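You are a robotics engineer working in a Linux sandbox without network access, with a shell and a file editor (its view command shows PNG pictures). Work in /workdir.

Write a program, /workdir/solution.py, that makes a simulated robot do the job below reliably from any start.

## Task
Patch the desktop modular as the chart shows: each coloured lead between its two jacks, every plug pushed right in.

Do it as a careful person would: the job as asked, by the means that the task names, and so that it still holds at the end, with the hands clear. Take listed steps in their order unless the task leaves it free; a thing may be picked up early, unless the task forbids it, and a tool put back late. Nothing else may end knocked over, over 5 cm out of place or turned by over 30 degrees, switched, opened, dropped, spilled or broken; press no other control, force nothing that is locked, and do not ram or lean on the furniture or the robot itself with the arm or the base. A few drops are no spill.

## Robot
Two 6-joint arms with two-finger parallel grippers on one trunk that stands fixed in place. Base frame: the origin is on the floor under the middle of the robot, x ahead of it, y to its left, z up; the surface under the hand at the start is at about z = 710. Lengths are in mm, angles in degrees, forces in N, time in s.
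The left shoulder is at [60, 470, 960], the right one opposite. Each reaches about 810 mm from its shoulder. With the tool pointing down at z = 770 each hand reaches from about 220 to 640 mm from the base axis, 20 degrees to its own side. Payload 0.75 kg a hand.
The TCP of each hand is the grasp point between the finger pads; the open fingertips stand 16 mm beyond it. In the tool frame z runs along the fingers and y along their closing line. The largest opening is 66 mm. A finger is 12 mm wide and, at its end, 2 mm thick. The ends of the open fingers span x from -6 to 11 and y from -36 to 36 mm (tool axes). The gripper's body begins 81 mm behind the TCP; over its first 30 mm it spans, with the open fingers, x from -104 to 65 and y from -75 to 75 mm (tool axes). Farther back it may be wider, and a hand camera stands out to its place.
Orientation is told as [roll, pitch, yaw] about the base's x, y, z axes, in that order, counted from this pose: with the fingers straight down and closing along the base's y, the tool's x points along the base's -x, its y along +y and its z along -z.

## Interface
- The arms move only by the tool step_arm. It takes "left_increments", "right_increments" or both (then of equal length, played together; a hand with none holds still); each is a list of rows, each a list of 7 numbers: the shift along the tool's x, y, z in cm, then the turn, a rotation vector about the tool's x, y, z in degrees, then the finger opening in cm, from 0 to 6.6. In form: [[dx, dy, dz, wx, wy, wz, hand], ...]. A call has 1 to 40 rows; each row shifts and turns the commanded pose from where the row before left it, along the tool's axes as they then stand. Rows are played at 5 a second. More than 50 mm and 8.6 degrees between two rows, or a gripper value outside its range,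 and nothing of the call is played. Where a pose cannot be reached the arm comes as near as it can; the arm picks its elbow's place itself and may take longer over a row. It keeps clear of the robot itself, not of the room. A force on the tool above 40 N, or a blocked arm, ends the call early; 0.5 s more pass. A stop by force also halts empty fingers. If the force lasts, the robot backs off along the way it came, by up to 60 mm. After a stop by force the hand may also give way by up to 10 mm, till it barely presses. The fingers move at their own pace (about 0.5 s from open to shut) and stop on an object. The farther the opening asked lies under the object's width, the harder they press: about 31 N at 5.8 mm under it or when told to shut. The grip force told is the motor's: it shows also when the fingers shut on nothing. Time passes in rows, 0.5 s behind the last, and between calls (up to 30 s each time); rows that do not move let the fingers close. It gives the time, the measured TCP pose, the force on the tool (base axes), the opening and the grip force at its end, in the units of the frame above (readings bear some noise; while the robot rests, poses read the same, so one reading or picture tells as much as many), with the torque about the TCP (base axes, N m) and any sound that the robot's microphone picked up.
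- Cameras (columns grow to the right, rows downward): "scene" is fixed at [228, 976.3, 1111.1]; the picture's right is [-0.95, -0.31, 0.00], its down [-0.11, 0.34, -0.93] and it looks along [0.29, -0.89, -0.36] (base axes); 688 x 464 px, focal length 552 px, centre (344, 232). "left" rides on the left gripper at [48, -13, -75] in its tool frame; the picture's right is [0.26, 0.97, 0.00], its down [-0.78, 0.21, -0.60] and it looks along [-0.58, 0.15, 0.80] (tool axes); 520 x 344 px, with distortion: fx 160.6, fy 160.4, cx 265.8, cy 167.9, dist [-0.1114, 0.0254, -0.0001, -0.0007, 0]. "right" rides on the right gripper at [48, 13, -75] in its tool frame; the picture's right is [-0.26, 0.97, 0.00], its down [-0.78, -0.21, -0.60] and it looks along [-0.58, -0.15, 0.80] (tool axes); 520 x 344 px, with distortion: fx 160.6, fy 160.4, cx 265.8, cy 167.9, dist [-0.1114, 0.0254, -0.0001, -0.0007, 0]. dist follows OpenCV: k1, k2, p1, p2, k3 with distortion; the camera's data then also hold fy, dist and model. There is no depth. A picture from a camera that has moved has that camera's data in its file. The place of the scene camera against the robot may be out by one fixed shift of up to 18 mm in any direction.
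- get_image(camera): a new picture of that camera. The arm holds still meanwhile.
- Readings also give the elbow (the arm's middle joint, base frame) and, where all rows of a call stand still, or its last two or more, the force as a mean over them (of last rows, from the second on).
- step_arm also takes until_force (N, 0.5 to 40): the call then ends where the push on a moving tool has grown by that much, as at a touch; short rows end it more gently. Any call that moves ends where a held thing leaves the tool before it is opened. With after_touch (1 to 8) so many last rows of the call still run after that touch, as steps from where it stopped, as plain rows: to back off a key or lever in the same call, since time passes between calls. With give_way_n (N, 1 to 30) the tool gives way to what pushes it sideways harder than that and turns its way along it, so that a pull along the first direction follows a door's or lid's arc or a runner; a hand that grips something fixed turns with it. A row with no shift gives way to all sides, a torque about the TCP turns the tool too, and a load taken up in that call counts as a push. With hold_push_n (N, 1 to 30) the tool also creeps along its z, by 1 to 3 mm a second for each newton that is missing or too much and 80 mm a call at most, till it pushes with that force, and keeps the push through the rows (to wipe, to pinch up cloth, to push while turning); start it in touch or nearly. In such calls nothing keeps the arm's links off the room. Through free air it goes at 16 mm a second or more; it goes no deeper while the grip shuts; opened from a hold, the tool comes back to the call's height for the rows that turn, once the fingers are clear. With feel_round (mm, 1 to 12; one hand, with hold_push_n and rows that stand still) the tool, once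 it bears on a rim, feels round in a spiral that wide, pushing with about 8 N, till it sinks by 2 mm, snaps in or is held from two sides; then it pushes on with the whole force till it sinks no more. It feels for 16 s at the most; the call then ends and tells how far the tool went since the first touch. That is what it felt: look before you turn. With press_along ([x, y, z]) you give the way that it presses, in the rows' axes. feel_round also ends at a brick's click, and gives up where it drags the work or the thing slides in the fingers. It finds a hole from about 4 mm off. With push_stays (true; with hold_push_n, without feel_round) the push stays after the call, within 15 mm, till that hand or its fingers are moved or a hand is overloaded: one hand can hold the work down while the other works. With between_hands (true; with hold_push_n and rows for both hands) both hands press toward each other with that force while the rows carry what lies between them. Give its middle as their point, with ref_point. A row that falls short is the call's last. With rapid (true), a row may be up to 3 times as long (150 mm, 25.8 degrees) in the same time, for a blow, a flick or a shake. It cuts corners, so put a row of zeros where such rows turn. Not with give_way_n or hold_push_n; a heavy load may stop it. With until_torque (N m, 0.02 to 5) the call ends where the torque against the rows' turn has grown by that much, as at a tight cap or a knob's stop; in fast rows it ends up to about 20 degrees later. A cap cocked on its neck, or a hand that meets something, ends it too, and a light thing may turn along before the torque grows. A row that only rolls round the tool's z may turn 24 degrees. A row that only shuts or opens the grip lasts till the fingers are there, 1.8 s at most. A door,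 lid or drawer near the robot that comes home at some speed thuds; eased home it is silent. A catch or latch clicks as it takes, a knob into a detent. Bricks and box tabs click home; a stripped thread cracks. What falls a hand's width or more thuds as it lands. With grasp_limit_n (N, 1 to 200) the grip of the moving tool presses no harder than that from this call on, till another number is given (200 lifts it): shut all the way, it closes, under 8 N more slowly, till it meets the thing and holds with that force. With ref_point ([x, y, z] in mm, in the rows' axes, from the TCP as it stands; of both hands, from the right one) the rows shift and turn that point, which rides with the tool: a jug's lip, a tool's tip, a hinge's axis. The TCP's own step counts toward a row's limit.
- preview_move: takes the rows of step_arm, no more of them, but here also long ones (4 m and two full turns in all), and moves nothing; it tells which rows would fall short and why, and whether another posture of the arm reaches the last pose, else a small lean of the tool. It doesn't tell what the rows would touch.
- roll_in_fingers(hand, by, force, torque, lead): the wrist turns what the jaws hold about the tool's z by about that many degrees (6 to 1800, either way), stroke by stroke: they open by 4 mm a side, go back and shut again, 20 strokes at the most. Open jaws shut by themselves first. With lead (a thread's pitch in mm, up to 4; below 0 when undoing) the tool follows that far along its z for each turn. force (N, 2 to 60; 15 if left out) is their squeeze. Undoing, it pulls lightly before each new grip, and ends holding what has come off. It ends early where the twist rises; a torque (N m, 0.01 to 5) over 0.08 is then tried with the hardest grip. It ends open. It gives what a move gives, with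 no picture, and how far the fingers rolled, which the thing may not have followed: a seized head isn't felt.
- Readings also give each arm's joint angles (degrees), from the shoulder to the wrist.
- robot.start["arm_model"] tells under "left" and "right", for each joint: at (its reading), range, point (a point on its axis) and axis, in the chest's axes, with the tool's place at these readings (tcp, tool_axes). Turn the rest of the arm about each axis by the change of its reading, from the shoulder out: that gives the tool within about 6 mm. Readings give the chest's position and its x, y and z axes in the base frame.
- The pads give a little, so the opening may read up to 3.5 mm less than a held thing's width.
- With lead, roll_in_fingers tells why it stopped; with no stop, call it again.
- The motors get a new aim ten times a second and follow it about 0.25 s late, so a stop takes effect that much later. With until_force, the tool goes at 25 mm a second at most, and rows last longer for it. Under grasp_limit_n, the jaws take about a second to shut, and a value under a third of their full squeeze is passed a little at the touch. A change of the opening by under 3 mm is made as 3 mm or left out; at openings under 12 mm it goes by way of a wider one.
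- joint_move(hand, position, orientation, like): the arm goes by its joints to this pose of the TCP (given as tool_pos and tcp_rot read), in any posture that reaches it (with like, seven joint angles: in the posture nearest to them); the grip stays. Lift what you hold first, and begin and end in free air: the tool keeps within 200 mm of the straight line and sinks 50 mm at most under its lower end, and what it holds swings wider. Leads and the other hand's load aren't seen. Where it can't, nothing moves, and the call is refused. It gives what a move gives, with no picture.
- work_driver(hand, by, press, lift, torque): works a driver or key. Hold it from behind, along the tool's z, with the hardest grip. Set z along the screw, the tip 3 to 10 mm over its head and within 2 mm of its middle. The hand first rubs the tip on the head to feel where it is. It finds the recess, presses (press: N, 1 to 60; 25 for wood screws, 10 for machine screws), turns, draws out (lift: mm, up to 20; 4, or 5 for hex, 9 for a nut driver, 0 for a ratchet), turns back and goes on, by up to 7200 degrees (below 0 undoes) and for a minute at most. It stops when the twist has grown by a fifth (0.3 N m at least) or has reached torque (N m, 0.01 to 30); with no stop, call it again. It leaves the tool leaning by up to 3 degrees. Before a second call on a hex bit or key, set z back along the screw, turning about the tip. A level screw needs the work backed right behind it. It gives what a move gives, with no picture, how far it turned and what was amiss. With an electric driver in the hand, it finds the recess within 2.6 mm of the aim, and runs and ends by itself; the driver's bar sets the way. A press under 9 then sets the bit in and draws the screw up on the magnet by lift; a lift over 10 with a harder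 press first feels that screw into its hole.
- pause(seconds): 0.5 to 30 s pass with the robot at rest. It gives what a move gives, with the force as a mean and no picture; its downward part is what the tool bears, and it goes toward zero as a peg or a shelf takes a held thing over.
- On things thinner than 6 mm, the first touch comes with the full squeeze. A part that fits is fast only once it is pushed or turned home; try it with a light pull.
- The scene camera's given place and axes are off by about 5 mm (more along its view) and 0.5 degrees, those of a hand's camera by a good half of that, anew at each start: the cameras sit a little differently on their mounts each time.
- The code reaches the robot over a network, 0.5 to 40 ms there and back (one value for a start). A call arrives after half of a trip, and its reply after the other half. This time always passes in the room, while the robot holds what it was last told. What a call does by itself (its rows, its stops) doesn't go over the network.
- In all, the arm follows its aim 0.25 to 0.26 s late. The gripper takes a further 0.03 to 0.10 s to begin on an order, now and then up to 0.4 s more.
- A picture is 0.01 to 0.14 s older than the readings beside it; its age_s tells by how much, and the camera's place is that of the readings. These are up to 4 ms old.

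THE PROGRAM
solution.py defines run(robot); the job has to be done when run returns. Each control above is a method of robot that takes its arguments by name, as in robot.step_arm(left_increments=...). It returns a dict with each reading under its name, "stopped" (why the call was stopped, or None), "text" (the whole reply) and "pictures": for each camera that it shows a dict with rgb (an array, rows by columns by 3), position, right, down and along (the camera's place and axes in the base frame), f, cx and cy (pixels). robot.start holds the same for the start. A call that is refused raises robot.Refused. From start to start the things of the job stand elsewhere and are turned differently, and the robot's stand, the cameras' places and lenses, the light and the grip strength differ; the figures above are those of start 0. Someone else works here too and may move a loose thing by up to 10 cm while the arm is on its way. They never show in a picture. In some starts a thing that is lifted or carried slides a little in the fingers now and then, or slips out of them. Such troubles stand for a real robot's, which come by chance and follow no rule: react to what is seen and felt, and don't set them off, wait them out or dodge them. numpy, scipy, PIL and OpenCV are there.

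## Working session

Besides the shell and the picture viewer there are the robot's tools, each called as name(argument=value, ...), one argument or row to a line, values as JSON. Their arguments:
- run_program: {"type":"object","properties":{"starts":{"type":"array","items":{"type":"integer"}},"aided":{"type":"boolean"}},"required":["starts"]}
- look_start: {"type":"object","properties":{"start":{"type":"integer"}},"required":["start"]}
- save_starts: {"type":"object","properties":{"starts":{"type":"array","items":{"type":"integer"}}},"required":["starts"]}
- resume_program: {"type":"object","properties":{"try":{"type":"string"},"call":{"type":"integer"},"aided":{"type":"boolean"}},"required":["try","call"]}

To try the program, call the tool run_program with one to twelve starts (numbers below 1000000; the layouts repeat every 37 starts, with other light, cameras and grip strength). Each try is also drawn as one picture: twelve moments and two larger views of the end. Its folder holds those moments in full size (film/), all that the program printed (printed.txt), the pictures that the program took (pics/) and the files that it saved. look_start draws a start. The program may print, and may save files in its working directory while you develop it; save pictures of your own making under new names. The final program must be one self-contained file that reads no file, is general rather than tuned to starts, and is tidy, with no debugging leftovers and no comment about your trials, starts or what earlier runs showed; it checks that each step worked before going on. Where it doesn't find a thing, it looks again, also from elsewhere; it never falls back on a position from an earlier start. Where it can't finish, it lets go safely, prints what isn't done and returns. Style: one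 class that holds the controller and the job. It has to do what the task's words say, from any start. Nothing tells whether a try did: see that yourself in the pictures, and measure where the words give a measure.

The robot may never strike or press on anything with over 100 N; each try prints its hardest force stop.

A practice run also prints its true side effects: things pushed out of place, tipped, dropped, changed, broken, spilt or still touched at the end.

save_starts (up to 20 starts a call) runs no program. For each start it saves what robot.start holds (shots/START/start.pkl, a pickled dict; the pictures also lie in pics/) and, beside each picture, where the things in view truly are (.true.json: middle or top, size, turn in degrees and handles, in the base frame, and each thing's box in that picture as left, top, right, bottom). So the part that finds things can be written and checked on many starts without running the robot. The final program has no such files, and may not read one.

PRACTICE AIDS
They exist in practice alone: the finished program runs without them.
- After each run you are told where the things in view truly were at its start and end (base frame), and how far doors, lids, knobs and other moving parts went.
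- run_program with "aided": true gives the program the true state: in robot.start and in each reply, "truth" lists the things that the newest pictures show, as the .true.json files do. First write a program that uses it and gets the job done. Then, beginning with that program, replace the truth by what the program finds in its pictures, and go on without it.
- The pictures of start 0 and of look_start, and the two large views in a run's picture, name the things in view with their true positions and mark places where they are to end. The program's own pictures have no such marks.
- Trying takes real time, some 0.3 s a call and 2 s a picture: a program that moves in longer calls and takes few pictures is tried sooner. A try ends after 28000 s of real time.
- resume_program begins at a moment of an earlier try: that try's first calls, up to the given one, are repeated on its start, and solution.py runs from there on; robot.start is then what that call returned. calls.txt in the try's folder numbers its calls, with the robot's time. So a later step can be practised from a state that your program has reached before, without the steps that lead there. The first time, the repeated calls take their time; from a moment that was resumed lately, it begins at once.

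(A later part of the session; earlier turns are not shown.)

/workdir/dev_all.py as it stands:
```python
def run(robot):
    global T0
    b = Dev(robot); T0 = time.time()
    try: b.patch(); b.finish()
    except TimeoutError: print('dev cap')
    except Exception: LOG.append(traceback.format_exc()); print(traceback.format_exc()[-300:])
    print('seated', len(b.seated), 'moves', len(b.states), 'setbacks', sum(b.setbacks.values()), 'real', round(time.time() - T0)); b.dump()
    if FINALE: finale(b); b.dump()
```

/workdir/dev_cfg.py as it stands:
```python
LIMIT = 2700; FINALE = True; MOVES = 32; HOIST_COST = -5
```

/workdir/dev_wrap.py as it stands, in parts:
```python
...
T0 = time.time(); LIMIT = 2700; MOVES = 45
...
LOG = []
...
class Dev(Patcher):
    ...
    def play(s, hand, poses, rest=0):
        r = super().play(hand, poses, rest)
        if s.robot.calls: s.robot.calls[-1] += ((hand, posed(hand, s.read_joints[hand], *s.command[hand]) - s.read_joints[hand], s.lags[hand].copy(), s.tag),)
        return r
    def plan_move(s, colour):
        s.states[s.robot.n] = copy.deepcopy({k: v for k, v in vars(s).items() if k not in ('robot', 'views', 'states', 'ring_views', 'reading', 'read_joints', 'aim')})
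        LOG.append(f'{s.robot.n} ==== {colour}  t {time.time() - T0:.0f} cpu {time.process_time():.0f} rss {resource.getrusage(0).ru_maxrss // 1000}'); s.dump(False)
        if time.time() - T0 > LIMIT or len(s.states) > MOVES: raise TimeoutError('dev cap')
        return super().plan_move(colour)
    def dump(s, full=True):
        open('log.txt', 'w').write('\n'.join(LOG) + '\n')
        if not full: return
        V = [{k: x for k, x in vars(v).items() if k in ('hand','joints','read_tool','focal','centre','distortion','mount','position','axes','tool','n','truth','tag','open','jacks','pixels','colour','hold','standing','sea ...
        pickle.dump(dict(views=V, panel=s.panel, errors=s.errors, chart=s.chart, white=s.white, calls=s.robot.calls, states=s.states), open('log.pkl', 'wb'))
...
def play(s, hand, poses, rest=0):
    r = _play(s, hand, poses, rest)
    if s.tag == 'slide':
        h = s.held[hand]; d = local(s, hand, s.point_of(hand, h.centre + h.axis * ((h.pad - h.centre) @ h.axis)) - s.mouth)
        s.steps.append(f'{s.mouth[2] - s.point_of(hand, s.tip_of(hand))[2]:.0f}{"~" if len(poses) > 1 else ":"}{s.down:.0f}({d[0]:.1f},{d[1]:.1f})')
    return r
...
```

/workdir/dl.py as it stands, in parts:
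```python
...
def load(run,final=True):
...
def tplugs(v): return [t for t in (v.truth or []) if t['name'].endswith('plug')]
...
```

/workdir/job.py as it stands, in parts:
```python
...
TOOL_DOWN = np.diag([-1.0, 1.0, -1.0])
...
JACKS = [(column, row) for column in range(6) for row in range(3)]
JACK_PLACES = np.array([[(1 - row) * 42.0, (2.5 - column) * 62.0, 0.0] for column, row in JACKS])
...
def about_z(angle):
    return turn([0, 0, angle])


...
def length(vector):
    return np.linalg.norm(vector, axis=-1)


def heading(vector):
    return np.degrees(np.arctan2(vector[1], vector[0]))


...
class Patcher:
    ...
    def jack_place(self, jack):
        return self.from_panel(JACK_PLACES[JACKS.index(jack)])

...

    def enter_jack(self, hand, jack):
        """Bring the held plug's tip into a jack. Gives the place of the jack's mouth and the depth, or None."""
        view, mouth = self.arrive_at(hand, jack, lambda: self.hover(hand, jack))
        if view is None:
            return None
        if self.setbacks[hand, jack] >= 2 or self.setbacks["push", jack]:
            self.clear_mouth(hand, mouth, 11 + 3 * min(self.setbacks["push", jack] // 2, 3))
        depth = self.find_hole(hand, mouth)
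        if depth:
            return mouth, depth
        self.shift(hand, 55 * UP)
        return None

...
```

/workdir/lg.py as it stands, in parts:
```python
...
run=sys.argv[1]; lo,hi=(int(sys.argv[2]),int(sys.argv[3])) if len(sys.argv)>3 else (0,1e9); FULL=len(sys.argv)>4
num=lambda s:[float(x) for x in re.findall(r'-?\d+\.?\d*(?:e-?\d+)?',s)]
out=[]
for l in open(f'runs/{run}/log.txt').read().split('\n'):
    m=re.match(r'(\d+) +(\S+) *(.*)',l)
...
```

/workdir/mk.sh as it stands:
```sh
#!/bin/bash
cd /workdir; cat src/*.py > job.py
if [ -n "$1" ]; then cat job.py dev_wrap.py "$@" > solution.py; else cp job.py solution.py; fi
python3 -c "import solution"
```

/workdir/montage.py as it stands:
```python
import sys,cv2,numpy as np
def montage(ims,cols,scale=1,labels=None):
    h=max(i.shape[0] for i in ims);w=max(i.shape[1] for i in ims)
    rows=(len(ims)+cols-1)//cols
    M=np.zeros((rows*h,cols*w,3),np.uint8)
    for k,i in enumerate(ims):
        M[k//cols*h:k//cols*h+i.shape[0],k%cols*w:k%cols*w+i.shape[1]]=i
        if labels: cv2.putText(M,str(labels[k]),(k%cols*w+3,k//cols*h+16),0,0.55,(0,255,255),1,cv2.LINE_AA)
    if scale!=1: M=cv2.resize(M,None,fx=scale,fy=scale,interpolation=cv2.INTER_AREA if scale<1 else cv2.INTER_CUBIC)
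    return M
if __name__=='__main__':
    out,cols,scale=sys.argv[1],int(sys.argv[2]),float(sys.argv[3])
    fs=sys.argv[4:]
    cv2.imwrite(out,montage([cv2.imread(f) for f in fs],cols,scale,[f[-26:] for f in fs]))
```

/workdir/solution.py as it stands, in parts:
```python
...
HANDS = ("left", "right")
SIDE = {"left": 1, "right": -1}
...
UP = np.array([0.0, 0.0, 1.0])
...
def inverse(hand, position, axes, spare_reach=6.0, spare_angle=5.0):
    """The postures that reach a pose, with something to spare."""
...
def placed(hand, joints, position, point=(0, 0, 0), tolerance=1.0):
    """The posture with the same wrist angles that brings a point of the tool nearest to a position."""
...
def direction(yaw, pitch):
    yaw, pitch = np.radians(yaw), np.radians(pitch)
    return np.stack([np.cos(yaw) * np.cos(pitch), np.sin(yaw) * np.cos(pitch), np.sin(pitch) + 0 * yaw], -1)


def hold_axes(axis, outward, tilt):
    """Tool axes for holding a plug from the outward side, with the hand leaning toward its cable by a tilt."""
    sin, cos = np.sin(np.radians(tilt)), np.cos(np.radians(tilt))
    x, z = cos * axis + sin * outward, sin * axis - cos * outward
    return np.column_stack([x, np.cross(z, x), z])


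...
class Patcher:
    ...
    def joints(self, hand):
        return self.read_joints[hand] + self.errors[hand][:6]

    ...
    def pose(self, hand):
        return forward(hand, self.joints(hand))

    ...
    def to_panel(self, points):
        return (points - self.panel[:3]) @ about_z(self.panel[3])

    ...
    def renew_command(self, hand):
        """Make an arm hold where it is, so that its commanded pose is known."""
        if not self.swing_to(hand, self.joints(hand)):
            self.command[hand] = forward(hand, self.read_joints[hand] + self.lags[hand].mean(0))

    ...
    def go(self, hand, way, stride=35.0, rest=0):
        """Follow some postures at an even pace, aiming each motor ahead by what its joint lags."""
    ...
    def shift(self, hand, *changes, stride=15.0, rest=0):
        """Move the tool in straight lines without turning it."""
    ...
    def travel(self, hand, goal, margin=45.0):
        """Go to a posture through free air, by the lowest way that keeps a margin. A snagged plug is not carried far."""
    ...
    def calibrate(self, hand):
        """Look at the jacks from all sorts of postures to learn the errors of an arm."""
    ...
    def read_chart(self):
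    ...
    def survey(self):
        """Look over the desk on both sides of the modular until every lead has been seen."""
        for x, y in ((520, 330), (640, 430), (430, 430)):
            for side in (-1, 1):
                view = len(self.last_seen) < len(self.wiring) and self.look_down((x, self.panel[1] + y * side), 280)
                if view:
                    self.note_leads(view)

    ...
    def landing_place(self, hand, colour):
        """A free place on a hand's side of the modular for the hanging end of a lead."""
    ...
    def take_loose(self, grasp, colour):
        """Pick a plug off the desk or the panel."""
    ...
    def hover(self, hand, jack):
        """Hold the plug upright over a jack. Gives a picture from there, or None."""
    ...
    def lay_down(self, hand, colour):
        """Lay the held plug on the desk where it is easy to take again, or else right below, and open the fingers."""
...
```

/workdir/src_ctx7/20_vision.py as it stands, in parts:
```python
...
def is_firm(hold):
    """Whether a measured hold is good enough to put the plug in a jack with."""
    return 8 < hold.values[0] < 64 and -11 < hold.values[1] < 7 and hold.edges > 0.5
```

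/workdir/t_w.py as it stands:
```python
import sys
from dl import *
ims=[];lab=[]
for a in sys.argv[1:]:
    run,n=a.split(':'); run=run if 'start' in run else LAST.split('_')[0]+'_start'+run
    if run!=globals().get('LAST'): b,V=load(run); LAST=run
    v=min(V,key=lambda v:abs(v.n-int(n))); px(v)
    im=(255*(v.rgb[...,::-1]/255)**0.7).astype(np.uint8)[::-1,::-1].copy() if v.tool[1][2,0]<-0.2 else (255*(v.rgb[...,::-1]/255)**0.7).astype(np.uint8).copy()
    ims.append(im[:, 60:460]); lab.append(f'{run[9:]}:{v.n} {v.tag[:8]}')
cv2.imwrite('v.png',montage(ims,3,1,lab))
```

```bash
cd /workdir && cat > t_hov2.py <<'E'
from dl import *
import re
R=[]
for run in sys.argv[1:]:
    b,V=load(run,final=False); L=open(f'runs/{run}/log.txt').read().split('\n')
    P=[(JACK_PLACES[JACKS.index(j)],t['centre']) for v in V for j in v.seated for t in tplugs(v) if t['centre'][2]<756 and t.get('tilt',0)<2 and length((b.jack_place(j)-t['centre'])[:2])<28]
    if not P: continue
    A,B=np.array([p[0] for p in P]),np.array([p[1] for p in P],float)
    f=least_squares(lambda x:((A@about_z(x[2]).T)[:,:2]+x[:2]-B[:,:2]).ravel(),b.panel[[0,1,3]],loss='soft_l1',f_scale=.5).x
    marks=[(int(l.split()[0]),l.split()[2]) for l in L if ' ==== ' in l]
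    for v in V:
        if v.tag!='enter_jack' or not v.hold: continue
        col=[c for n,c in marks if n<=v.n][-1]; ring=[l for l in L if l.startswith(f'{v.n}  ring')]
        if not ring: continue
        off=np.array([float(x) for x in re.findall(r'-?\d+\.?\d*',ring[0].split('[')[1])])
        c=v.tool[0]+v.tool[1]@v.hold.centre; j=min(JACKS,key=lambda j:length((b.jack_place(j)-c)[:2]))
        T=[t for t in tplugs(v) if t['name'].startswith(col) and length(np.array(t['centre'])-c)<40]
        if not T: continue
        t=T[0]; tj=np.array([*((JACK_PLACES[JACKS.index(j)]@about_z(f[2]).T)[:2]+f[:2]),744])
        e=((np.array(t['centre'])-tj)@about_z(f[2])@about_z(b.panel[3]).T-(c-b.jack_place(j)-off))@about_z(heading(v.tool[1][:,2]))
        nxt=[l for l in L if l and l.split()[0].isdigit() and int(l.split()[0])>v.n]; k=0
        for l in nxt:
            if '  T ' in l: k+=1
            if 'enter_jack' in l: ok='None' not in l; break
        R.append((run[9:],v.n,v.hand[0],j,hasattr(v.hold,'metal'),v.hold.values,e,t.get('tilt',0),k,ok,off@about_z(heading(v.tool[1][:,2])),t))
print(R[0][-1])
for desk in (True,False):
    E=np.array([[*r[6],r[7],r[8]] for r in R if r[4]==desk and length(r[6])<5]); print('measured' if desk else 'from jack',len(E),'median',np.median(E,0),'sd',E.std(0))
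for r in R:
    if r[8]>3 or not r[9] or r[7]>4: print(r[0],r[1],r[2],r[3],'M' if r[4] else 'J',r[5][:3].round(),'err',r[6].round(1),'tilt',r[7],'probes',r[8],'' if r[9] else 'FAIL')
pickle.dump(R,open('/tmp/hov.pkl','wb'))
E
python3 t_hov2.py 030_start{2,5,8,10,13,23,34} 029_start{0,2,5,8,10,23}
```

```text
{'name': 'yellow patch plug', 'centre': [400.0, 99.0, 804.0], 'size': [14.0, 14.0, 80.0], 'yaw': 110.0, 'tilt': 2, 'foot_top_z': [764.0, 845.0]}
measured 92 median [-0.78  0.28 -0.5   2.    1.  ] sd [1.54 1.13 1.03 1.14 1.78]
from jack 19 median [ 0.42 -0.12  0.37  3.    2.  ] sd [1.13 0.47 1.28 1.89 2.35]
2 334 r (4, 0) M [46.  3. -0.] err [-4.4  1.8  4. ] tilt 3 probes 6 FAIL
2 738 r (5, 0) J [36.  0.  0.] err [ 0.4 -0.6 -0.9] tilt 7 probes 6 FAIL
5 81 l (1, 0) M [45. -2. -2.] err [ 0.7 -0.7 -1.3] tilt 2 probes 2 FAIL
5 151 l (1, 0) J [36.  0.  0.] err [-1.  -0.   1.1] tilt 6 probes 2 
5 503 r (0, 2) M [48.  2.  1.] err [-0.   1.  -1.1] tilt 2 probes 7 
5 756 r (5, 0) J [36.  0.  0.] err [ 0.8 -0.  -0.2] tilt 1 probes 5 
8 326 r (4, 0) M [41. -0.  1.] err [ 0.3 -0.7 -0.1] tilt 5 probes 1 
8 370 r (4, 0) J [54.  0.  0.] err [ 0.4 -0.7 -0.3] tilt 6 probes 1 
8 589 r (3, 1) J [54.  0.  0.] err [-1.5 -0.2 -0.5] tilt 4 probes 5 FAIL
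8 622 r (3, 1) M [52. -1.  1.] err [ 0.5 -0.8 -1.8] tilt 5 probes 2 
8 678 l (1, 1) M [46.  1. -0.] err [-0.5  2.2 -1.7] tilt 2 probes 6 
8 809 r (5, 0) J [54.  0.  0.] err [-1.4 -0.8  1.6] tilt 5 probes 1 
10 541 l (3, 2) M [30. -4.  0.] err [ 1.6 -0.1 -1.7] tilt 4 probes 2 FAIL
10 603 r (5, 0) J [36.  0.  0.] err [-0.5 -0.   1.4] tilt 7 probes 7 FAIL
10 654 r (5, 0) M [28. -3.  0.] err [ 2.  -2.7 -1.7] tilt 3 probes 4 
13 555 l (2, 0) M [27. -2.  1.] err [-2.8 -1.1  0. ] tilt 5 probes 1 
13 591 l (3, 2) J [54.  0.  0.] err [-1.4 -1.   2.7] tilt 3 probes 6 FAIL
13 645 l (3, 2) M [47. -2.  0.] err [-1.5 -1.6  1.3] tilt 1 probes 0 FAIL
13 915 r (0, 2) M [39.  2.  1.] err [-6.6  0.1  2. ] tilt 2 probes 7 FAIL
23 325 r (0, 2) M [43.  6. -1.] err [-6.9  2.   6. ] tilt 5 probes 8 FAIL
23 374 r (0, 2) M [33.  5. -1.] err [-8.  -0.2  2. ] tilt 4 probes 8 FAIL
23 415 r (5, 2) M [20.  5. -1.] err [-5.6  0.1  0.3] tilt 6 probes 1 
23 793 l (2, 1) M [25.  1.  2.] err [ 0.2 -0.2 -1.6] tilt 2 probes 8 FAIL
23 834 l (2, 1) M [25.  1.  2.] err [ 0.2  0.4 -2.1] tilt 2 probes 8 FAIL
23 883 l (4, 1) M [25.  1.  2.] err [-0.9  1.6 -1.1] tilt 4 probes 4 
34 364 l (0, 2) J [36.  0.  0.] err [-3.7 -0.7 -4.7] tilt 7 probes 8 FAIL
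34 403 l (0, 2) M [26.  4.  1.] err [ 0.8 -2.2 -1.9] tilt 1 probes 2 FAIL
34 544 l (4, 0) J [46.  0.  0.] err [ 1.   0.3 -3.3] tilt 6 probes 8 FAIL
0 259 l (0, 2) M [26. -3.  1.] err [-3.3 -0.6  0.4] tilt 7 probes 3 
2 118 l (1, 0) M [42. -7. -2.] err [-2.9  1.4  0.1] tilt 1 probes 4 
8 289 l (0, 1) M [46. -1. -1.] err [-0.5  3.2 -2. ] tilt 1 probes 8 FAIL
10 235 l (1, 0) M [34.  0.  1.] err [ 1.2 -1.  -2.3] tilt 1 probes 8 FAIL
10 279 l (1, 0) M [28.  2.  1.] err [-0.1 -1.4 -0.3] tilt 1 probes 5 
23 218 l (1, 0) M [33.  0.  1.] err [-1.4  0.1 -0.4] tilt 4 probes 7 
```

```bash
cd /workdir && cat > t_time.py <<'E'
import pickle,sys,collections,numpy as np
T=collections.Counter(); N=collections.Counter()
for run in sys.argv[1:]:
    C=pickle.load(open(f'runs/{run}/log.pkl','rb'))['calls']; last=0
    for c in C:
        t=c[2]['time_s']; tag=c[-1][-1] if isinstance(c[-1],tuple) else c[1]
        T[tag]+=t-last; N[tag]+=1; last=t
tot=sum(T.values())
for k,v in T.most_common(): print(f'{k or "-":16} {100*v/tot:4.1f}% {N[k]:5} {v/N[k]:.2f}')
E
python3 t_time.py 030_start{2,5,8,10,23,34}; awk '$1>=509 && $1<=556' runs/030_start2/log.txt | cut -c1-250; python3 t_w.py 030_start2:513 2:521 2:548 23:793 23:834 13:591
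```

```text
enter_jack       23.1%  1274 1.36
slide            12.3%   846 1.09
take_loose       10.9%   326 2.50
find_plugs        9.1%   359 1.89
grip_standing     8.5%   385 1.66
hoist             8.3%   272 2.29
calibrate         5.6%   131 3.18
deliver           4.3%   231 1.40
end               3.0%   126 1.77
close_on          2.7%   111 1.84
lower             2.3%   183 0.93
step_arm          1.6%    20 5.86
inspect_hold      1.6%    53 2.20
is_caught         1.4%   141 0.75
read_chart        1.4%    23 4.39
survey            1.3%    30 3.16
-                 1.2%    63 1.44
take_standing     0.6%    27 1.59
clear_mouth       0.3%    23 1.04
lay_down          0.2%    11 1.55
refind_panel      0.2%     5 2.46
joint_move        0.1%    13 0.75
509 ==== orange  t 1661 cpu 47 rss 365
517  find_plugs [([560, 237, 717], 88), ([568, 222, 718], 82)] -> (plug([567. 231. 718.] yaw 40 pitch 0 s 1.55))
517  plan_move  -> grasp(left tilt 33 ((0, 0), 'plug([567. 231. 718.] yaw 40 pitch 0 s 1.55)') m 0.8) to (1, 1) HOIST
525  lower at [ 0.3 -6.7  6.9] F [-3.4  1.1 14.1] -> -6.89
526  take_loose  -> False
526 ==== orange  t 1712 cpu 49 rss 365
530  find_plugs [([563, 235, 717], 88), ([570, 220, 718], 82)] -> (plug([569. 228. 718.] yaw 40 pitch 0 s 1.60))
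530  plan_move  -> grasp(left tilt 33 ((0, 0), 'plug([569. 228. 718.] yaw 40 pitch 0 s 1.60)') m 0.1) to (1, 1) HOIST
539  lower at [ 0.8 -8.1 10.7] F [-3.2  2.5 13.8] -> -10.66
540  take_loose  -> False
540 ==== orange  t 1768 cpu 51 rss 365
544  find_plugs [([566, 235, 717], 87), ([571, 217, 718], 83)] -> (plug([570. 227. 718.] yaw 39 pitch 0 s 1.61), plug([568. 234. 733.] yaw 23 pitch -28 s 1.11))
544  plan_move  -> grasp(left tilt 45 ((0, 0), 'plug([568. 234. 733.] yaw 23 pitch -28 s 1.11)') m 0.8) to (1, 1) HOIST
553  lower at [ 0.3 -1.2 -4.2] F [-10.6   7.1   3.6] -> 4.19
555  close_on 25.8  -> 0.00
556  take_loose  -> False
556 ==== orange  t 1794 cpu 53 rss 365
```

View /workdir/v.png

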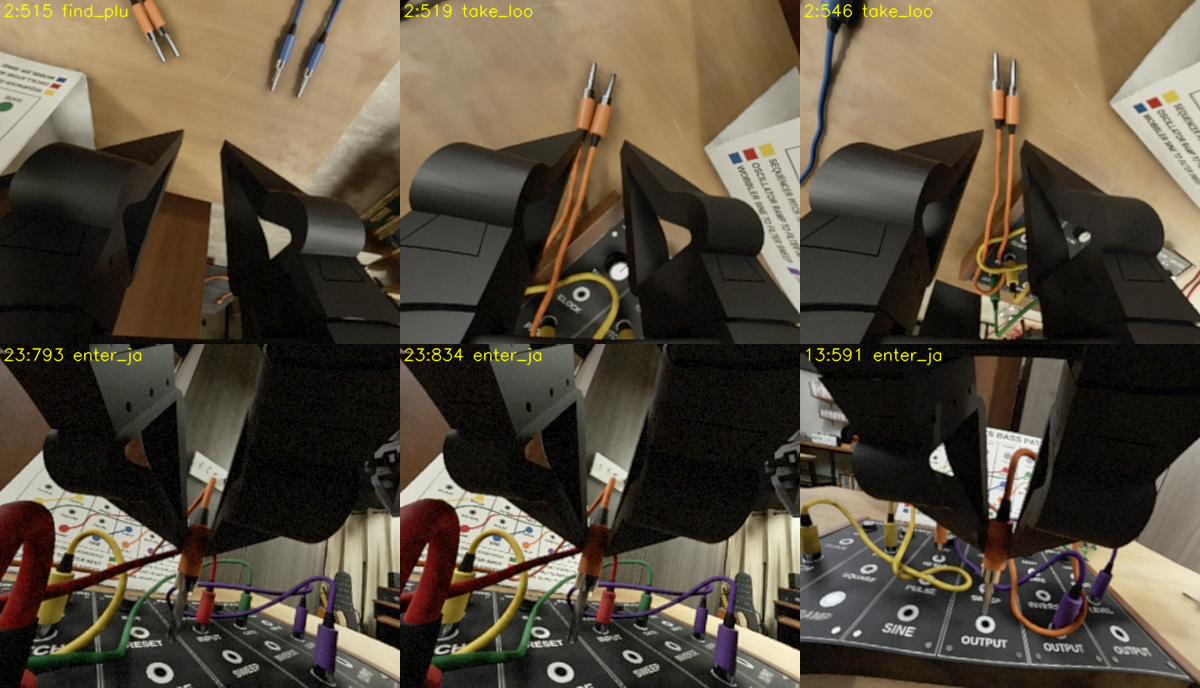

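```bash
cd /workdir && head -22 dev_wrap.py | cut -c1-260; cat > dev_hoist.py <<'E'
VARS = [(0, ((80, 500), (75, 420), (10, 340), (-80, 260), (-160, 190))),
        (0, ((130, 500), (125, 430), (40, 380), (-80, 330), (-170, 270), (-200, 190))),
        (-22, ((130, 500), (125, 430), (40, 380), (-80, 330), (-170, 270), (-200, 190))),
        (-12, ((70, 510), (70, 440), (20, 390), (-100, 350), (-200, 300), (-210, 200)))]
def far_plug(b, hand, colour, place):
    b.robot.get_image(camera='scene'); tcp = b.pose(hand)[0]
    T = [t for t in b.robot.truth if t['name'] == colour + ' patch plug' and length(t['centre'] - tcp) > 50]
    S = np.array([1, SIDE[hand], 1])
    return [*((T[0]['centre'] - place) * S).round(), SIDE[hand] * ((T[0]['yaw'] + 180) % 180 - 90), T[0].get('tilt', 0)] if T else None
def run(robot):
    global T0
    b = Dev(robot); T0 = time.time()
    try:
        for hand in HANDS: b.renew_command(hand)
        for hand in HANDS: b.calibrate(hand)
        b.wiring = b.read_chart(); b.survey()
        for colour in ('yellow', 'purple'):
            b.in_work = colour
            for _ in range(3):
                m = b.plan_move(colour); hand = m.grasp.hand
                if b.take_loose(m.grasp, colour): break
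            else: continue
            place = b.landing_place(hand, colour); S = np.array([1, SIDE[hand], 1])
            for k, (d, pts) in enumerate(VARS):
                now = b.joints(hand)
                for yaw in (d, d - 15, d + 15, d - 30):
                    postures = inverse(hand, place + [-40, 0, 300], hold_axes(direction(1.0 * yaw * SIDE[hand], 0.0), UP, 50))
                    if postures: break
                middle = min(postures, key=lambda q: np.abs(q - now).sum())
                top, *way = [placed(hand, middle, place + a * direction(1.0 * d * SIDE[hand], 0.0) + h * UP) for a, h in pts]
                out = {}
                b.travel(hand, top); out['tcp'] = ((b.pose(hand)[0] - place) * S).round().tolist(); out['yaw'] = yaw
                out['t0'] = far_plug(b, hand, colour, place)
                b.play(hand, [b.command[hand]], rest=1); out['t1'] = far_plug(b, hand, colour, place)
                b.play(hand, [b.command[hand]], rest=5); out['t2'] = far_plug(b, hand, colour, place)
                b.go(hand, way, stride=15); out['down'] = far_plug(b, hand, colour, place)
                b.hover(hand, (0, 0) if hand == 'left' else (5, 2)); out['hover'] = far_plug(b, hand, colour, place)
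                b.shift(hand, 50 * UP)
                LOG.append(f'0 EXP {hand} {k} {b.to_panel(place).round().tolist()} ' + str(out).replace('np.float64', ''))
            b.lay_down(hand, colour)
    except Exception: LOG.append(traceback.format_exc()); print(traceback.format_exc()[-300:])
    b.dump(False)
E
./mk.sh dev_cfg.py dev_all.py dev_hoist.py; tail -3 solution.py
```

```text
# ---------------- dev wrapper
import pickle, time, traceback, copy, resource
T0 = time.time(); LIMIT = 2700; MOVES = 45
np.set_printoptions(suppress=True, linewidth=250, precision=1)
LOG = []
class Spy:
    def __init__(s, robot): s.r = robot; s.n = 0; s.start = robot.start; s.Refused = robot.Refused; s.truth = None; s.calls = []
    def __getattr__(s, name):
        def f(**kw):
            try: out = getattr(s.r, name)(**kw)
            except s.Refused as e: LOG.append(f'{s.n}    REFUSED {name} {np.array(kw.get("position", 0))} {np.array(kw.get("like", 0))} {str(e)[:160]}'); raise
            s.n += 1
            if name == 'get_image': s.truth = out.get('truth')
            else:
                s.calls.append((s.n, name, {k: v for k, v in out.items() if k not in ('pictures', 'truth', 'text')}))
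                if out['stopped'] or 'out of reach' in out['text']: LOG.append(f'{s.n}    STOP {name} {str(out["stopped"] or out["text"][out["text"].index("out of reach"):].split(chr(10))[0])[:200]!r}')
                if out.get('heard'): LOG.append(f'{s.n}    heard {out["heard"]}')
            return out
        return f
def brief(x):
            b.lay_down(hand, colour)
    except Exception: LOG.append(traceback.format_exc()); print(traceback.format_exc()[-300:])
    b.dump(False)
```

run_program(
  starts=[3,5,17,18,27],
  aided=true,
)

```text
start 3: the program ran to its end; ended at 408 s after 211 calls; force stops 0; side effects: none; picture: runs/031_start3/film.png
truly, at the start (base frame, mm): blue patch lead middle [436.0, 470.0, 713.0]; blue patch plug middle [583.0, 484.0, 717.0], turned -92.0 degrees; blue patch plug middle [582.0, 444.0, 717.0], turned -92.0 degrees; orange patch lead middle [456.0, 325.0, 713.0]; orange patch plug middle [601.0, 357.0, 717.0], turned -85.0 degrees; orange patch plug middle [604.0, 317.0, 717.0], turned -85.0 degrees; yellow patch lead middle [407.0, 260.0, 713.0]; yellow patch plug middle [555.0, 271.0, 717.0], turned -94.0 degrees; yellow patch plug middle [552.0, 231.0, 717.0], turned -94.0 degrees; purple patch lead middle [415.0, -241.0, 713.0]; purple patch plug middle [564.0, -238.0, 717.0], turned -97.0 degrees; purple patch plug middle [559.0, -278.0, 717.0], turned -97.0 degrees; green patch lead middle [412.0, -330.0, 713.0]; green patch plug middle [560.0, -317.0, 717.0], turned -93.0 degrees; green patch plug middle [558.0, -356.0, 717.0], turned -93.0 degrees; red patch lead middle [404.0, -423.0, 713.0]
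truly, at the end (base frame, mm): blue patch lead middle [436.0, 470.0, 713.0]; blue patch plug middle [583.0, 484.0, 717.0], turned -92.0 degrees; blue patch plug middle [582.0, 444.0, 717.0], turned -92.0 degrees; orange patch lead middle [456.0, 326.0, 713.0]; orange patch plug middle [600.0, 368.0, 717.0], turned -86.0 degrees; orange patch plug middle [605.0, 311.0, 717.0], turned -85.0 degrees; yellow patch lead middle [389.0, 247.0, 728.0]; yellow patch plug middle [452.0, 339.0, 720.0], turned -75.0 degrees; yellow patch plug middle [521.0, 329.0, 717.0], turned -36.0 degrees; purple patch lead middle [475.0, -252.0, 735.0]; purple patch plug middle [657.0, -309.0, 717.0], turned -111.0 degrees; purple patch plug middle [466.0, -351.0, 717.0], turned -95.0 degrees; green patch lead middle [411.0, -324.0, 713.0]; green patch plug middle [558.0, -310.0, 717.0], turned -91.0 degrees; green patch plug middle [556.0, -325.0, 717.0], turned -85.0 degrees; red patch lead middle [404.0, -423.0, 713.0]

start 5: the program ran to its end; ended at 407 s after 222 calls; force stops 0; side effects: none; picture: runs/031_start5/film.png
truly, at the start (base frame, mm): blue patch lead middle [402.0, 458.0, 713.0]; blue patch plug middle [547.0, 428.0, 717.0], turned -110.0 degrees; blue patch plug middle [534.0, 390.0, 717.0], turned -110.0 degrees; orange patch lead middle [501.0, 283.0, 713.0]; orange patch plug middle [646.0, 314.0, 717.0], turned -86.0 degrees; orange patch plug middle [649.0, 274.0, 717.0], turned -86.0 degrees; yellow patch lead middle [501.0, 213.0, 713.0]; yellow patch plug middle [648.0, 231.0, 717.0], turned -91.0 degrees; yellow patch plug middle [648.0, 191.0, 717.0], turned -91.0 degrees; purple patch lead middle [466.0, -289.0, 713.0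]; purple patch plug middle [615.0, -288.0, 717.0], turned -101.0 degrees; purple patch plug middle [607.0, -327.0, 717.0], turned -101.0 degrees; green patch lead middle [587.0, -366.0, 713.0]; green patch plug middle [732.0, -328.0, 717.0], turned -87.0 degrees; green patch plug middle [734.0, -368.0, 717.0], turned -87.0 degrees; red patch lead middle [561.0, -506.0, 713.0]
truly, at the end (base frame, mm): blue patch lead middle [402.0, 458.0, 713.0]; blue patch plug middle [547.0, 428.0, 717.0], turned -110.0 degrees; blue patch plug middle [534.0, 390.0, 717.0], turned -110.0 degrees; orange patch lead middle [501.0, 282.0, 713.0]; orange patch plug middle [646.0, 314.0, 717.0], turned -86.0 degrees; orange patch plug middle [649.0, 274.0, 717.0], turned -85.0 degrees; yellow patch lead middle [360.0, 234.0, 713.0]; yellow patch plug middle [484.0, 281.0, 717.0], turned -111.0 degrees; yellow patch plug middle [506.0, 257.0, 721.0], turned -68.0 degrees; purple patch lead middle [401.0, -318.0, 717.0]; purple patch plug middle [504.0, -436.0, 716.0], turned -156.0 degrees; purple patch plug middle [474.0, -399.0, 725.0], turned -98.0 degrees; green patch lead middle [590.0, -368.0, 713.0]; green patch plug middle [735.0, -328.0, 717.0], turned -87.0 degrees; green patch plug middle [737.0, -370.0, 717.0], turned -84.0 degrees; red patch lead middle [561.0, -506.0, 713.0]

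start 17: the program ran to its end; ended at 419 s after 219 calls; force stops 0; side effects: none; picture: runs/031_start17/film.png
truly, at the start (base frame, mm): blue patch lead middle [309.0, 403.0, 713.0]; blue patch plug middle [462.0, 404.0, 717.0], turned -91.0 degrees; blue patch plug middle [445.0, 365.0, 717.0], turned -95.0 degrees; orange patch lead middle [388.0, 311.0, 713.0]; orange patch plug middle [534.0, 313.0, 717.0], turned -96.0 degrees; orange patch plug middle [535.0, 274.0, 717.0], turned -98.0 degrees; yellow patch lead middle [417.0, 221.0, 713.0]; yellow patch plug middle [565.0, 226.0, 717.0], turned -96.0 degrees; yellow patch plug middle [561.0, 186.0, 717.0], turned -96.0 degrees; purple patch lead middle [425.0, -277.0, 713.0]; purple patch plug middle [574.0, -274.0, 717.0], turned -97.0 degrees; purple patch plug middle [569.0, -314.0, 717.0], turned -97.0 degrees; green patch lead middle [381.0, -405.0, 713.0]; green patch plug middle [523.0, -364.0, 717.0], turned -82.0 degrees; green patch plug middle [529.0, -403.0, 717.0], turned -82.0 degrees; red patch lead middle [553.0, -409.0, 713.0]
truly, at the end (base frame, mm): blue patch lead middle [309.0, 403.0, 713.0]; blue patch plug middle [462.0, 404.0, 717.0], turned -91.0 degrees; blue patch plug middle [445.0, 365.0, 717.0], turned -95.0 degrees; orange patch lead middle [392.0, 286.0, 713.0]; orange patch plug middle [538.0, 252.0, 717.0], turned -110.0 degrees; orange patch plug middle [518.0, 210.0, 717.0], turned -116.0 degrees; yellow patch lead middle [659.0, 339.0, 727.0]; yellow patch plug middle [608.0, 283.0, 717.0], turned -148.0 degrees; yellow patch plug middle [563.0, 462.0, 717.0], turned 41.0 degrees; purple patch lead middle [507.0, -278.0, 742.0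]; purple patch plug middle [611.0, -394.0, 718.0], turned -147.0 degrees; purple patch plug middle [606.0, -319.0, 721.0], turned -121.0 degrees; green patch lead middle [381.0, -400.0, 713.0]; green patch plug middle [523.0, -364.0, 717.0], turned -82.0 degrees; green patch plug middle [526.0, -379.0, 717.0], turned -76.0 degrees; red patch lead middle [554.0, -408.0, 713.0]

start 18: the program ran to its end; ended at 407 s after 217 calls; force stops 0; side effects: none; picture: runs/031_start18/film.png
truly, at the start (base frame, mm): blue patch lead middle [344.0, 399.0, 713.0]; blue patch plug middle [489.0, 431.0, 717.0], turned -85.0 degrees; blue patch plug middle [493.0, 391.0, 717.0], turned -85.0 degrees; orange patch lead middle [409.0, 337.0, 713.0]; orange patch plug middle [562.0, 347.0, 717.0], turned -88.0 degrees; orange patch plug middle [548.0, 302.0, 717.0], turned -98.0 degrees; yellow patch lead middle [434.0, 252.0, 713.0]; yellow patch plug middle [580.0, 275.0, 717.0], turned -91.0 degrees; yellow patch plug middle [582.0, 235.0, 717.0], turned -90.0 degrees; purple patch lead middle [506.0, -230.0, 713.0]; purple patch plug middle [656.0, -237.0, 717.0], turned -106.0 degrees; purple patch plug middle [645.0, -276.0, 717.0], turned -106.0 degrees; green patch lead middle [397.0, -351.0, 713.0]; green patch plug middle [541.0, -314.0, 717.0], turned -84.0 degrees; green patch plug middle [545.0, -354.0, 717.0], turned -84.0 degrees; red patch lead middle [478.0, -416.0, 713.0]
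truly, at the end (base frame, mm): blue patch lead middle [344.0, 399.0, 713.0]; blue patch plug middle [489.0, 431.0, 717.0], turned -85.0 degrees; blue patch plug middle [492.0, 394.0, 717.0], turned -85.0 degrees; orange patch lead middle [405.0, 328.0, 713.0]; orange patch plug middle [553.0, 335.0, 717.0], turned -88.0 degrees; orange patch plug middle [549.0, 305.0, 717.0], turned -100.0 degrees; yellow patch lead middle [358.0, 306.0, 721.0]; yellow patch plug middle [447.0, 284.0, 717.0], turned -42.0 degrees; yellow patch plug middle [494.0, 354.0, 717.0], turned -61.0 degrees; purple patch lead middle [352.0, -250.0, 714.0]; purple patch plug middle [517.0, -287.0, 717.0], turned -119.0 degrees; purple patch plug middle [428.0, -336.0, 717.0], turned -80.0 degrees; green patch lead middle [401.0, -348.0, 713.0]; green patch plug middle [549.0, -315.0, 717.0], turned -86.0 degrees; green patch plug middle [545.0, -354.0, 717.0], turned -83.0 degrees; red patch lead middle [478.0, -416.0, 713.0]
truly, parts that move: sequencer tempo knob turns from 0 (shut) to 270 (open) degrees: 135 at the start, 135 to 135 on the way, 135 at the end; envelope decay knob turns from 0 (shut) to 270 (open) degrees: 135 at the start, 135 to 135 on the way, 135 at the end; filter colour knob turns from 0 (shut) to 270 (open) degrees: 135 at the start, 135 to 135 on the way, 135 at the end; recording sign switch turns from 0 (shut) to 38 (open) degrees: -0 at the start, -0 to -0 on the way, -0 at the end; work light switch turns from 0 (shut) to 38 (open) degrees: 38 at the start, 38 to 38 on the way, 38 at the end; fan speed dial turns from 0 (shut) to 150 (open) degrees: 0 at the start, 0 to 0 on the way, 0 at the end; amplifier gain knob turns from 0 (shut) to 270 (open) degrees: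 135 at the start, 135 to 135 on the way, 135 at the end; track light switch turns from 0 (shut) to 38 (open) degrees: 38 at the start, 38 to 38 on the way, 38 at the end

start 27: the program ran to its end; ended at 393 s after 211 calls; force stops 0; side effects: none; picture: runs/031_start27/film.png
truly, at the start (base frame, mm): blue patch lead middle [355.0, 486.0, 713.0]; blue patch plug middle [496.0, 442.0, 717.0], turned -115.0 degrees; blue patch plug middle [479.0, 405.0, 717.0], turned -115.0 degrees; orange patch lead middle [513.0, 323.0, 713.0]; orange patch plug middle [639.0, 368.0, 717.0], turned -58.0 degrees; orange patch plug middle [660.0, 334.0, 717.0], turned -58.0 degrees; yellow patch lead middle [423.0, 277.0, 713.0]; yellow patch plug middle [571.0, 279.0, 717.0], turned -97.0 degrees; yellow patch plug middle [566.0, 239.0, 717.0], turned -97.0 degrees; purple patch lead middle [511.0, -266.0, 713.0]; purple patch plug middle [650.0, -214.0, 717.0], turned -77.0 degrees; purple patch plug middle [659.0, -253.0, 717.0], turned -77.0 degrees; green patch lead middle [436.0, -335.0, 713.0]; green patch plug middle [580.0, -303.0, 717.0], turned -85.0 degrees; green patch plug middle [584.0, -342.0, 717.0], turned -86.0 degrees; red patch lead middle [419.0, -482.0, 713.0]
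truly, at the end (base frame, mm): blue patch lead middle [355.0, 486.0, 713.0]; blue patch plug middle [496.0, 442.0, 717.0], turned -115.0 degrees; blue patch plug middle [479.0, 405.0, 717.0], turned -115.0 degrees; orange patch lead middle [515.0, 319.0, 713.0]; orange patch plug middle [642.0, 366.0, 717.0], turned -54.0 degrees; orange patch plug middle [656.0, 333.0, 717.0], turned -54.0 degrees; yellow patch lead middle [398.0, 274.0, 724.0]; yellow patch plug middle [436.0, 323.0, 718.0], turned 65.0 degrees; yellow patch plug middle [516.0, 282.0, 717.0], turned -60.0 degrees; purple patch lead middle [323.0, -252.0, 722.0]; purple patch plug middle [411.0, -336.0, 717.0], turned -89.0 degrees; purple patch plug middle [461.0, -291.0, 717.0], turned -102.0 degrees; green patch lead middle [435.0, -335.0, 713.0]; green patch plug middle [580.0, -302.0, 717.0], turned -88.0 degrees; green patch plug middle [584.0, -345.0, 717.0], turned -85.0 degrees; red patch lead middle [420.0, -482.0, 713.0]
```

```bash
cd /workdir && python3 - <<'E'
import glob,re,ast
R=[]
for f in sorted(glob.glob('runs/031_start*/log.txt')):
    for l in open(f):
        if ' EXP ' in l:
            p=l.split(); d=ast.literal_eval(l[l.index('{'):]); R.append((p[3],p[2][0],f.split('/')[1][9:],d))
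f=lambda v,n=3:'-' if v is None else ','.join(f'{x:.0f}' for x in v[:n])
for k,h,s,d in sorted(R,key=lambda r:r[:3]):
    g=lambda v:'-' if v is None else f'{v[0]:.0f},{v[1]:.0f} y{v[3]:.0f}'+(f' t{v[4]}' if v[4]<80 else '')
    print(k,h,s,'tcp',f(d['tcp']),'y',d['yaw'],'|',f(d['t0']),f(d['t1'],2),f(d['t2'],2),'|',g(d['down']),'|',g(d['hover']))
E
```

```text
0 l 17 tcp 80,3,494 y 0 | 19,-8,33 18,-13 18,-13 | -17,-11 y4 | -24,-8 y52
0 l 18 tcp 77,3,504 y 0 | 14,0,40 -2,-2 38,-47 | -37,-2 y5 | -37,2 y75
0 l 27 tcp 79,1,501 y 0 | 6,-12,34 29,-9 27,-11 | -7,-10 y0 | -19,1 y36
0 l 3 tcp 78,3,503 y 0 | -1,-0,35 6,-11 18,-9 | -18,-7 y0 | -35,2 y34
0 l 5 tcp 80,3,500 y 0 | 18,-26,33 24,-19 24,-19 | -9,-22 y18 | -9,-22 y18
0 r 17 tcp 80,2,494 y 0 | 36,-24,32 35,-18 36,-18 | -11,-23 y-0 | -36,-39 y23
0 r 18 tcp 78,1,505 y 0 | 4,3,36 23,3 24,3 | -46,28 y16 | -37,10 y37
0 r 27 tcp 76,1,503 y 0 | 35,-11,32 36,-11 36,-11 | 3,-8 y-14 | 2,-7 y-17
0 r 3 tcp 81,1,495 y 0 | 31,33,32 26,4 26,4 | -15,4 y8 | -54,9 y38
0 r 5 tcp 78,-1,502 y 0 | 10,-6,35 -0,-17 25,-11 | -1,-16 y-3 | -1,-16 y-3
1 l 17 tcp 131,-0,495 y 0 | 111,-36,33 112,-36 113,-37 | -11,-28 y-11 | -42,-33 y45
1 l 18 tcp 132,0,499 y 0 | 135,16,34 135,15 135,15 | 85,27 y-6 | 54,28 y43
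1 l 27 tcp 129,1,496 y 0 | 99,50,32 104,54 105,54 | 64,62 y-7 | 58,50 y45
1 l 3 tcp 130,-0,496 y 0 | 141,9,34 118,23 112,26 | 42,47 y-4 | 28,62 y49
1 l 5 tcp 131,1,498 y 0 | 98,-37,33 96,-37 96,-37 | -65,-38 y-3 | 53,-98 y-14
1 r 17 tcp 131,0,495 y 0 | 198,72,40 177,66 136,48 | 75,49 y-6 | 73,61 y68
1 r 18 tcp 129,-1,498 y 0 | 76,-5,33 76,-5 76,-5 | -17,13 y5 | -16,9 y27
1 r 27 tcp 130,2,495 y 0 | 105,-21,32 104,-23 104,-22 | 19,-10 y-5 | 34,2 y13
1 r 3 tcp 136,-9,447 y 0 | 43,21,25 43,20 43,20 | 6,5 y-10 | 25,-46 y40
1 r 5 tcp 130,0,495 y 0 | 139,-11,33 133,-7 133,-7 | 41,-14 y-10 | 62,-30 y49 t78
2 l 17 tcp 121,-47,494 y -22 | - - - | -2,-13 y-28 | 37,-82 y64
2 l 18 tcp 119,-46,506 y -37 | 145,-148,187 164,-140 158,-91 | -20,-53 y-15 t78 | 31,-55 y22
2 l 27 tcp 119,-47,498 y -22 | 79,29,37 79,29 79,29 | 32,47 y-27 | 42,5 y74 t78
2 l 3 tcp 120,-47,497 y -22 | 58,23,43 134,-13 108,-3 | 63,11 y-17 | -
2 l 5 tcp 119,-50,496 y -37 | 86,10,320 106,18 95,3 | -152,78 y-87 t9 | -149,17 y-57
2 r 17 tcp 123,-48,491 y -22 | 139,18,33 139,18 139,18 | 84,47 y-21 | 45,46 y28
2 r 18 tcp 118,-49,498 y -37 | 93,51,322 96,58 103,63 | -196,170 y-15 t5 | -169,30 y-70
2 r 27 tcp 121,-47,497 y -37 | 141,-1,204 147,11 164,17 | -60,138 y7 t74 | -55,101 y87
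2 r 3 tcp 127,-49,453 y -22 | 71,-29,27 71,-29 71,-29 | - | 1,-8 y32
2 r 5 tcp 120,-49,497 y -22 | 117,-35,33 117,-35 117,-35 | 83,-22 y-22 | 84,-22 y-22
3 l 17 tcp 69,-15,506 y -12 | 49,3,41 48,-9 57,-20 | -19,-10 y-21 | -9,-3 y47
3 l 18 tcp 65,-11,516 y -12 | 81,11,53 80,32 72,-20 | 49,26 y-17 | -
3 l 27 tcp 66,-16,508 y -12 | 125,17,196 125,-16 145,-67 | -50,-39 y-6 | -24,-43 y22
3 l 3 tcp 69,-14,507 y -12 | 115,7,194 106,-3 107,-87 | -81,-5 y5 | -4,6 y40
3 l 5 tcp 67,-12,512 y -12 | 10,-62,42 55,-26 -4,-67 | -27,-26 y33 | -27,-26 y34
3 r 17 tcp 70,-11,506 y -27 | 106,40,47 99,21 85,61 | 35,53 y-17 | 32,33 y-64 t77
3 r 18 tcp 63,-14,512 y -12 | 70,-27,44 79,-20 15,-44 | -1,-13 y-11 | -1,-13 y-11
3 r 27 tcp 69,-13,507 y -12 | 23,-54,36 50,-34 35,-64 | -7,-35 y-9 | -2,-39 y12
3 r 3 tcp 70,-13,507 y -27 | 117,-6,40 102,-5 64,18 | -9,17 y-18 | 15,-44 y-59
3 r 5 tcp 69,-15,509 y -27 | 113,-8,49 64,21 95,-17 | 7,36 y-14 | -6,43 y35
```

```bash
cd /workdir; python3 - <<'E'
from dl import *
L=pickle.load(open('runs/030_start0/log.pkl','rb'))
for c in L['calls']:
    if 636<=c[0]<=655:
        r=c[2]; A=Rotation.from_euler('xyz',r['left_tcp_rot'],degrees=True).as_matrix()@TOOL_DOWN
        print(c[0],np.round(r['left_tool_pos']),'z',A[:,2].round(1),'y',A[:,1].round(1),'Ftool',(np.array(r['left_ft_force'])@A).round(),'Ttool',(np.array(r['left_ft_torque'])@A).round(2), c[-1][1].round(1) if isinstance(c[-1],tuple) else '')
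E
```

```text
636 [402.  36. 799.] z [ 0.  -0.7 -0.7] y [1. 0. 0.] Ftool [ -4.  -5. -11.] Ttool [ 0.3  -0.32 -0.14] [ 0.   0.7 -0.9 -1.   0.5  0.3]
637 [402.  37. 796.] z [ 0.  -0.7 -0.7] y [1. 0. 0.] Ftool [-7. -2. -6.] Ttool [ 0.06 -0.24 -0.12] [-0.2  0.9 -0.9 -1.3  0.3  0.5]
638 [402.  37. 795.] z [ 0.  -0.7 -0.7] y [1. 0. 0.] Ftool [ -7.  -3. -12.] Ttool [ 0.37 -0.06 -0.01] [-0.2  1.3 -0.9 -0.2  0.2 -0.2]
639 [402.  37. 789.] z [ 0.  -0.7 -0.7] y [1. 0. 0.] Ftool [-10.   1.  -7.] Ttool [-0.16  0.07  0.05] [-0.2  0.9 -0.2 -1.3 -0.1  0.8]
640 [402.  37. 786.] z [ 0.  -0.7 -0.7] y [1. 0. 0.] Ftool [ -8.  -2. -15.] Ttool [ 0.34  0.2  -0.04] [-0.2  1.1 -0.9 -0.6  0.4  0.2]
641 [402.  37. 786.] z [ 0.  -0.7 -0.7] y [1. 0. 0.] Ftool [-2.  3. -3.] Ttool [ 0.35  0.25 -0.01] [ 0.1 -0.7 -1.1 -0.8  0.   0.7]
642 [402.  37. 786.] z [ 0.  -0.7 -0.7] y [1. 0. 0.] Ftool [1. 1. 2.] Ttool [ 0.23 -0.16 -0.03] [ 0.  -0.7 -1.1 -0.5 -0.1  0.5]
643 [400.  62. 857.] z [ 0.  -0.7 -0.7] y [1. 0. 0.] Ftool [5. 1. 8.] Ttool [-0.33 -0.08 -0.04] [-0.  -1.7 -1.6 -0.4 -0.3  1.2]
644 [389. 152. 889.] z [ 0.6 -0.4 -0.7] y [ 0.6  0.8 -0. ] Ftool [-5.  3. 28.] Ttool [ 0.29 -1.03  0.53] [ 2.2 -2.6 -1.3  1.3  0.3  2.8]
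645 [400.  63. 856.] z [ 0.  -0.7 -0.7] y [ 1. -0.  0.] Ftool [ 2. -7. -5.] Ttool [-0.3   0.03 -0.09] [-0.1  0.2 -1.5 -0.2 -0.4  0.3]
646 [400.  98. 891.] z [ 0.  -0.7 -0.7] y [ 1. -0.  0.] Ftool [-0.  7. 10.] Ttool [-0.33 -0.07 -0.05] [-0.1 -1.5 -0.8 -0.3 -0.5  0.8]
647 [377. 200. 886.] z [ 0.6 -0.2 -0.8] y [ 0.2  1.  -0. ] Ftool [ 8. 10.  9.] Ttool [-0.13 -0.75  0.56] [ 2.3 -0.8 -2.4  1.   0.2  2.6]
648 [399. 100. 890.] z [ 0.  -0.7 -0.7] y [ 1. -0.  0.] Ftool [ 1. -7. -4.] Ttool [-0.23 -0.06 -0.09] [ 0.   0.3 -1.7 -0.4 -0.3  0.8]
649 [390. 129. 901.] z [-0.  -0.7 -0.7] y [ 1.  -0.1  0. ] Ftool [ 2. -2.  3.] Ttool [-0.14  0.02  0.07] 
650 [390. 129. 901.] z [-0.  -0.7 -0.7] y [ 1.  -0.1  0. ] Ftool [ 3. -6.  2.] Ttool [-0.14 -0.13 -0.  ] [-0.2 -0.7 -0.6  0.7 -0.1 -0.1]
651 [365. 197. 939.] z [ 0.7 -0.2 -0.7] y [ 0.   1.  -0.2] Ftool [ 2.  6. -3.] Ttool [ 0.23 -0.    0.11] [ 0.1 -0.1 -0.6 -0.6  0.1  0.8]
652 [356. 217. 867.] z [ 0.5  0.3 -0.8] y [-0.5  0.9  0. ] Ftool [ 0.  8. -0.] Ttool [ 0.24  0.15 -0.01] [-0.1 -0.4 -0.6 -0.1  0.3 -0.1]
653 [337. 206. 817.] z [ 0.5  0.3 -0.8] y [-0.5  0.9 -0. ] Ftool [-2. -2. -3.] Ttool [-0.29 -0.08 -0.05] [ 0.2 -0.1  0.1 -0.5 -0.4  0. ]
654 [337. 206. 817.] z [ 0.5  0.3 -0.8] y [-0.5  0.9 -0. ] Ftool [ 3. -6.  6.] Ttool [ 0.05  0.07 -0.02] [-0.3 -1.6  0.1 -0.2 -0.1  0.2]
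655 [337. 208. 818.] z [ 0.5  0.3 -0.8] y [-0.5  0.9 -0. ] Ftool [ 4. -9.  4.] Ttool [-0.2  -0.02 -0.1 ] [-0.2 -1.5  0.  -0.2 -0.   0.2]
```

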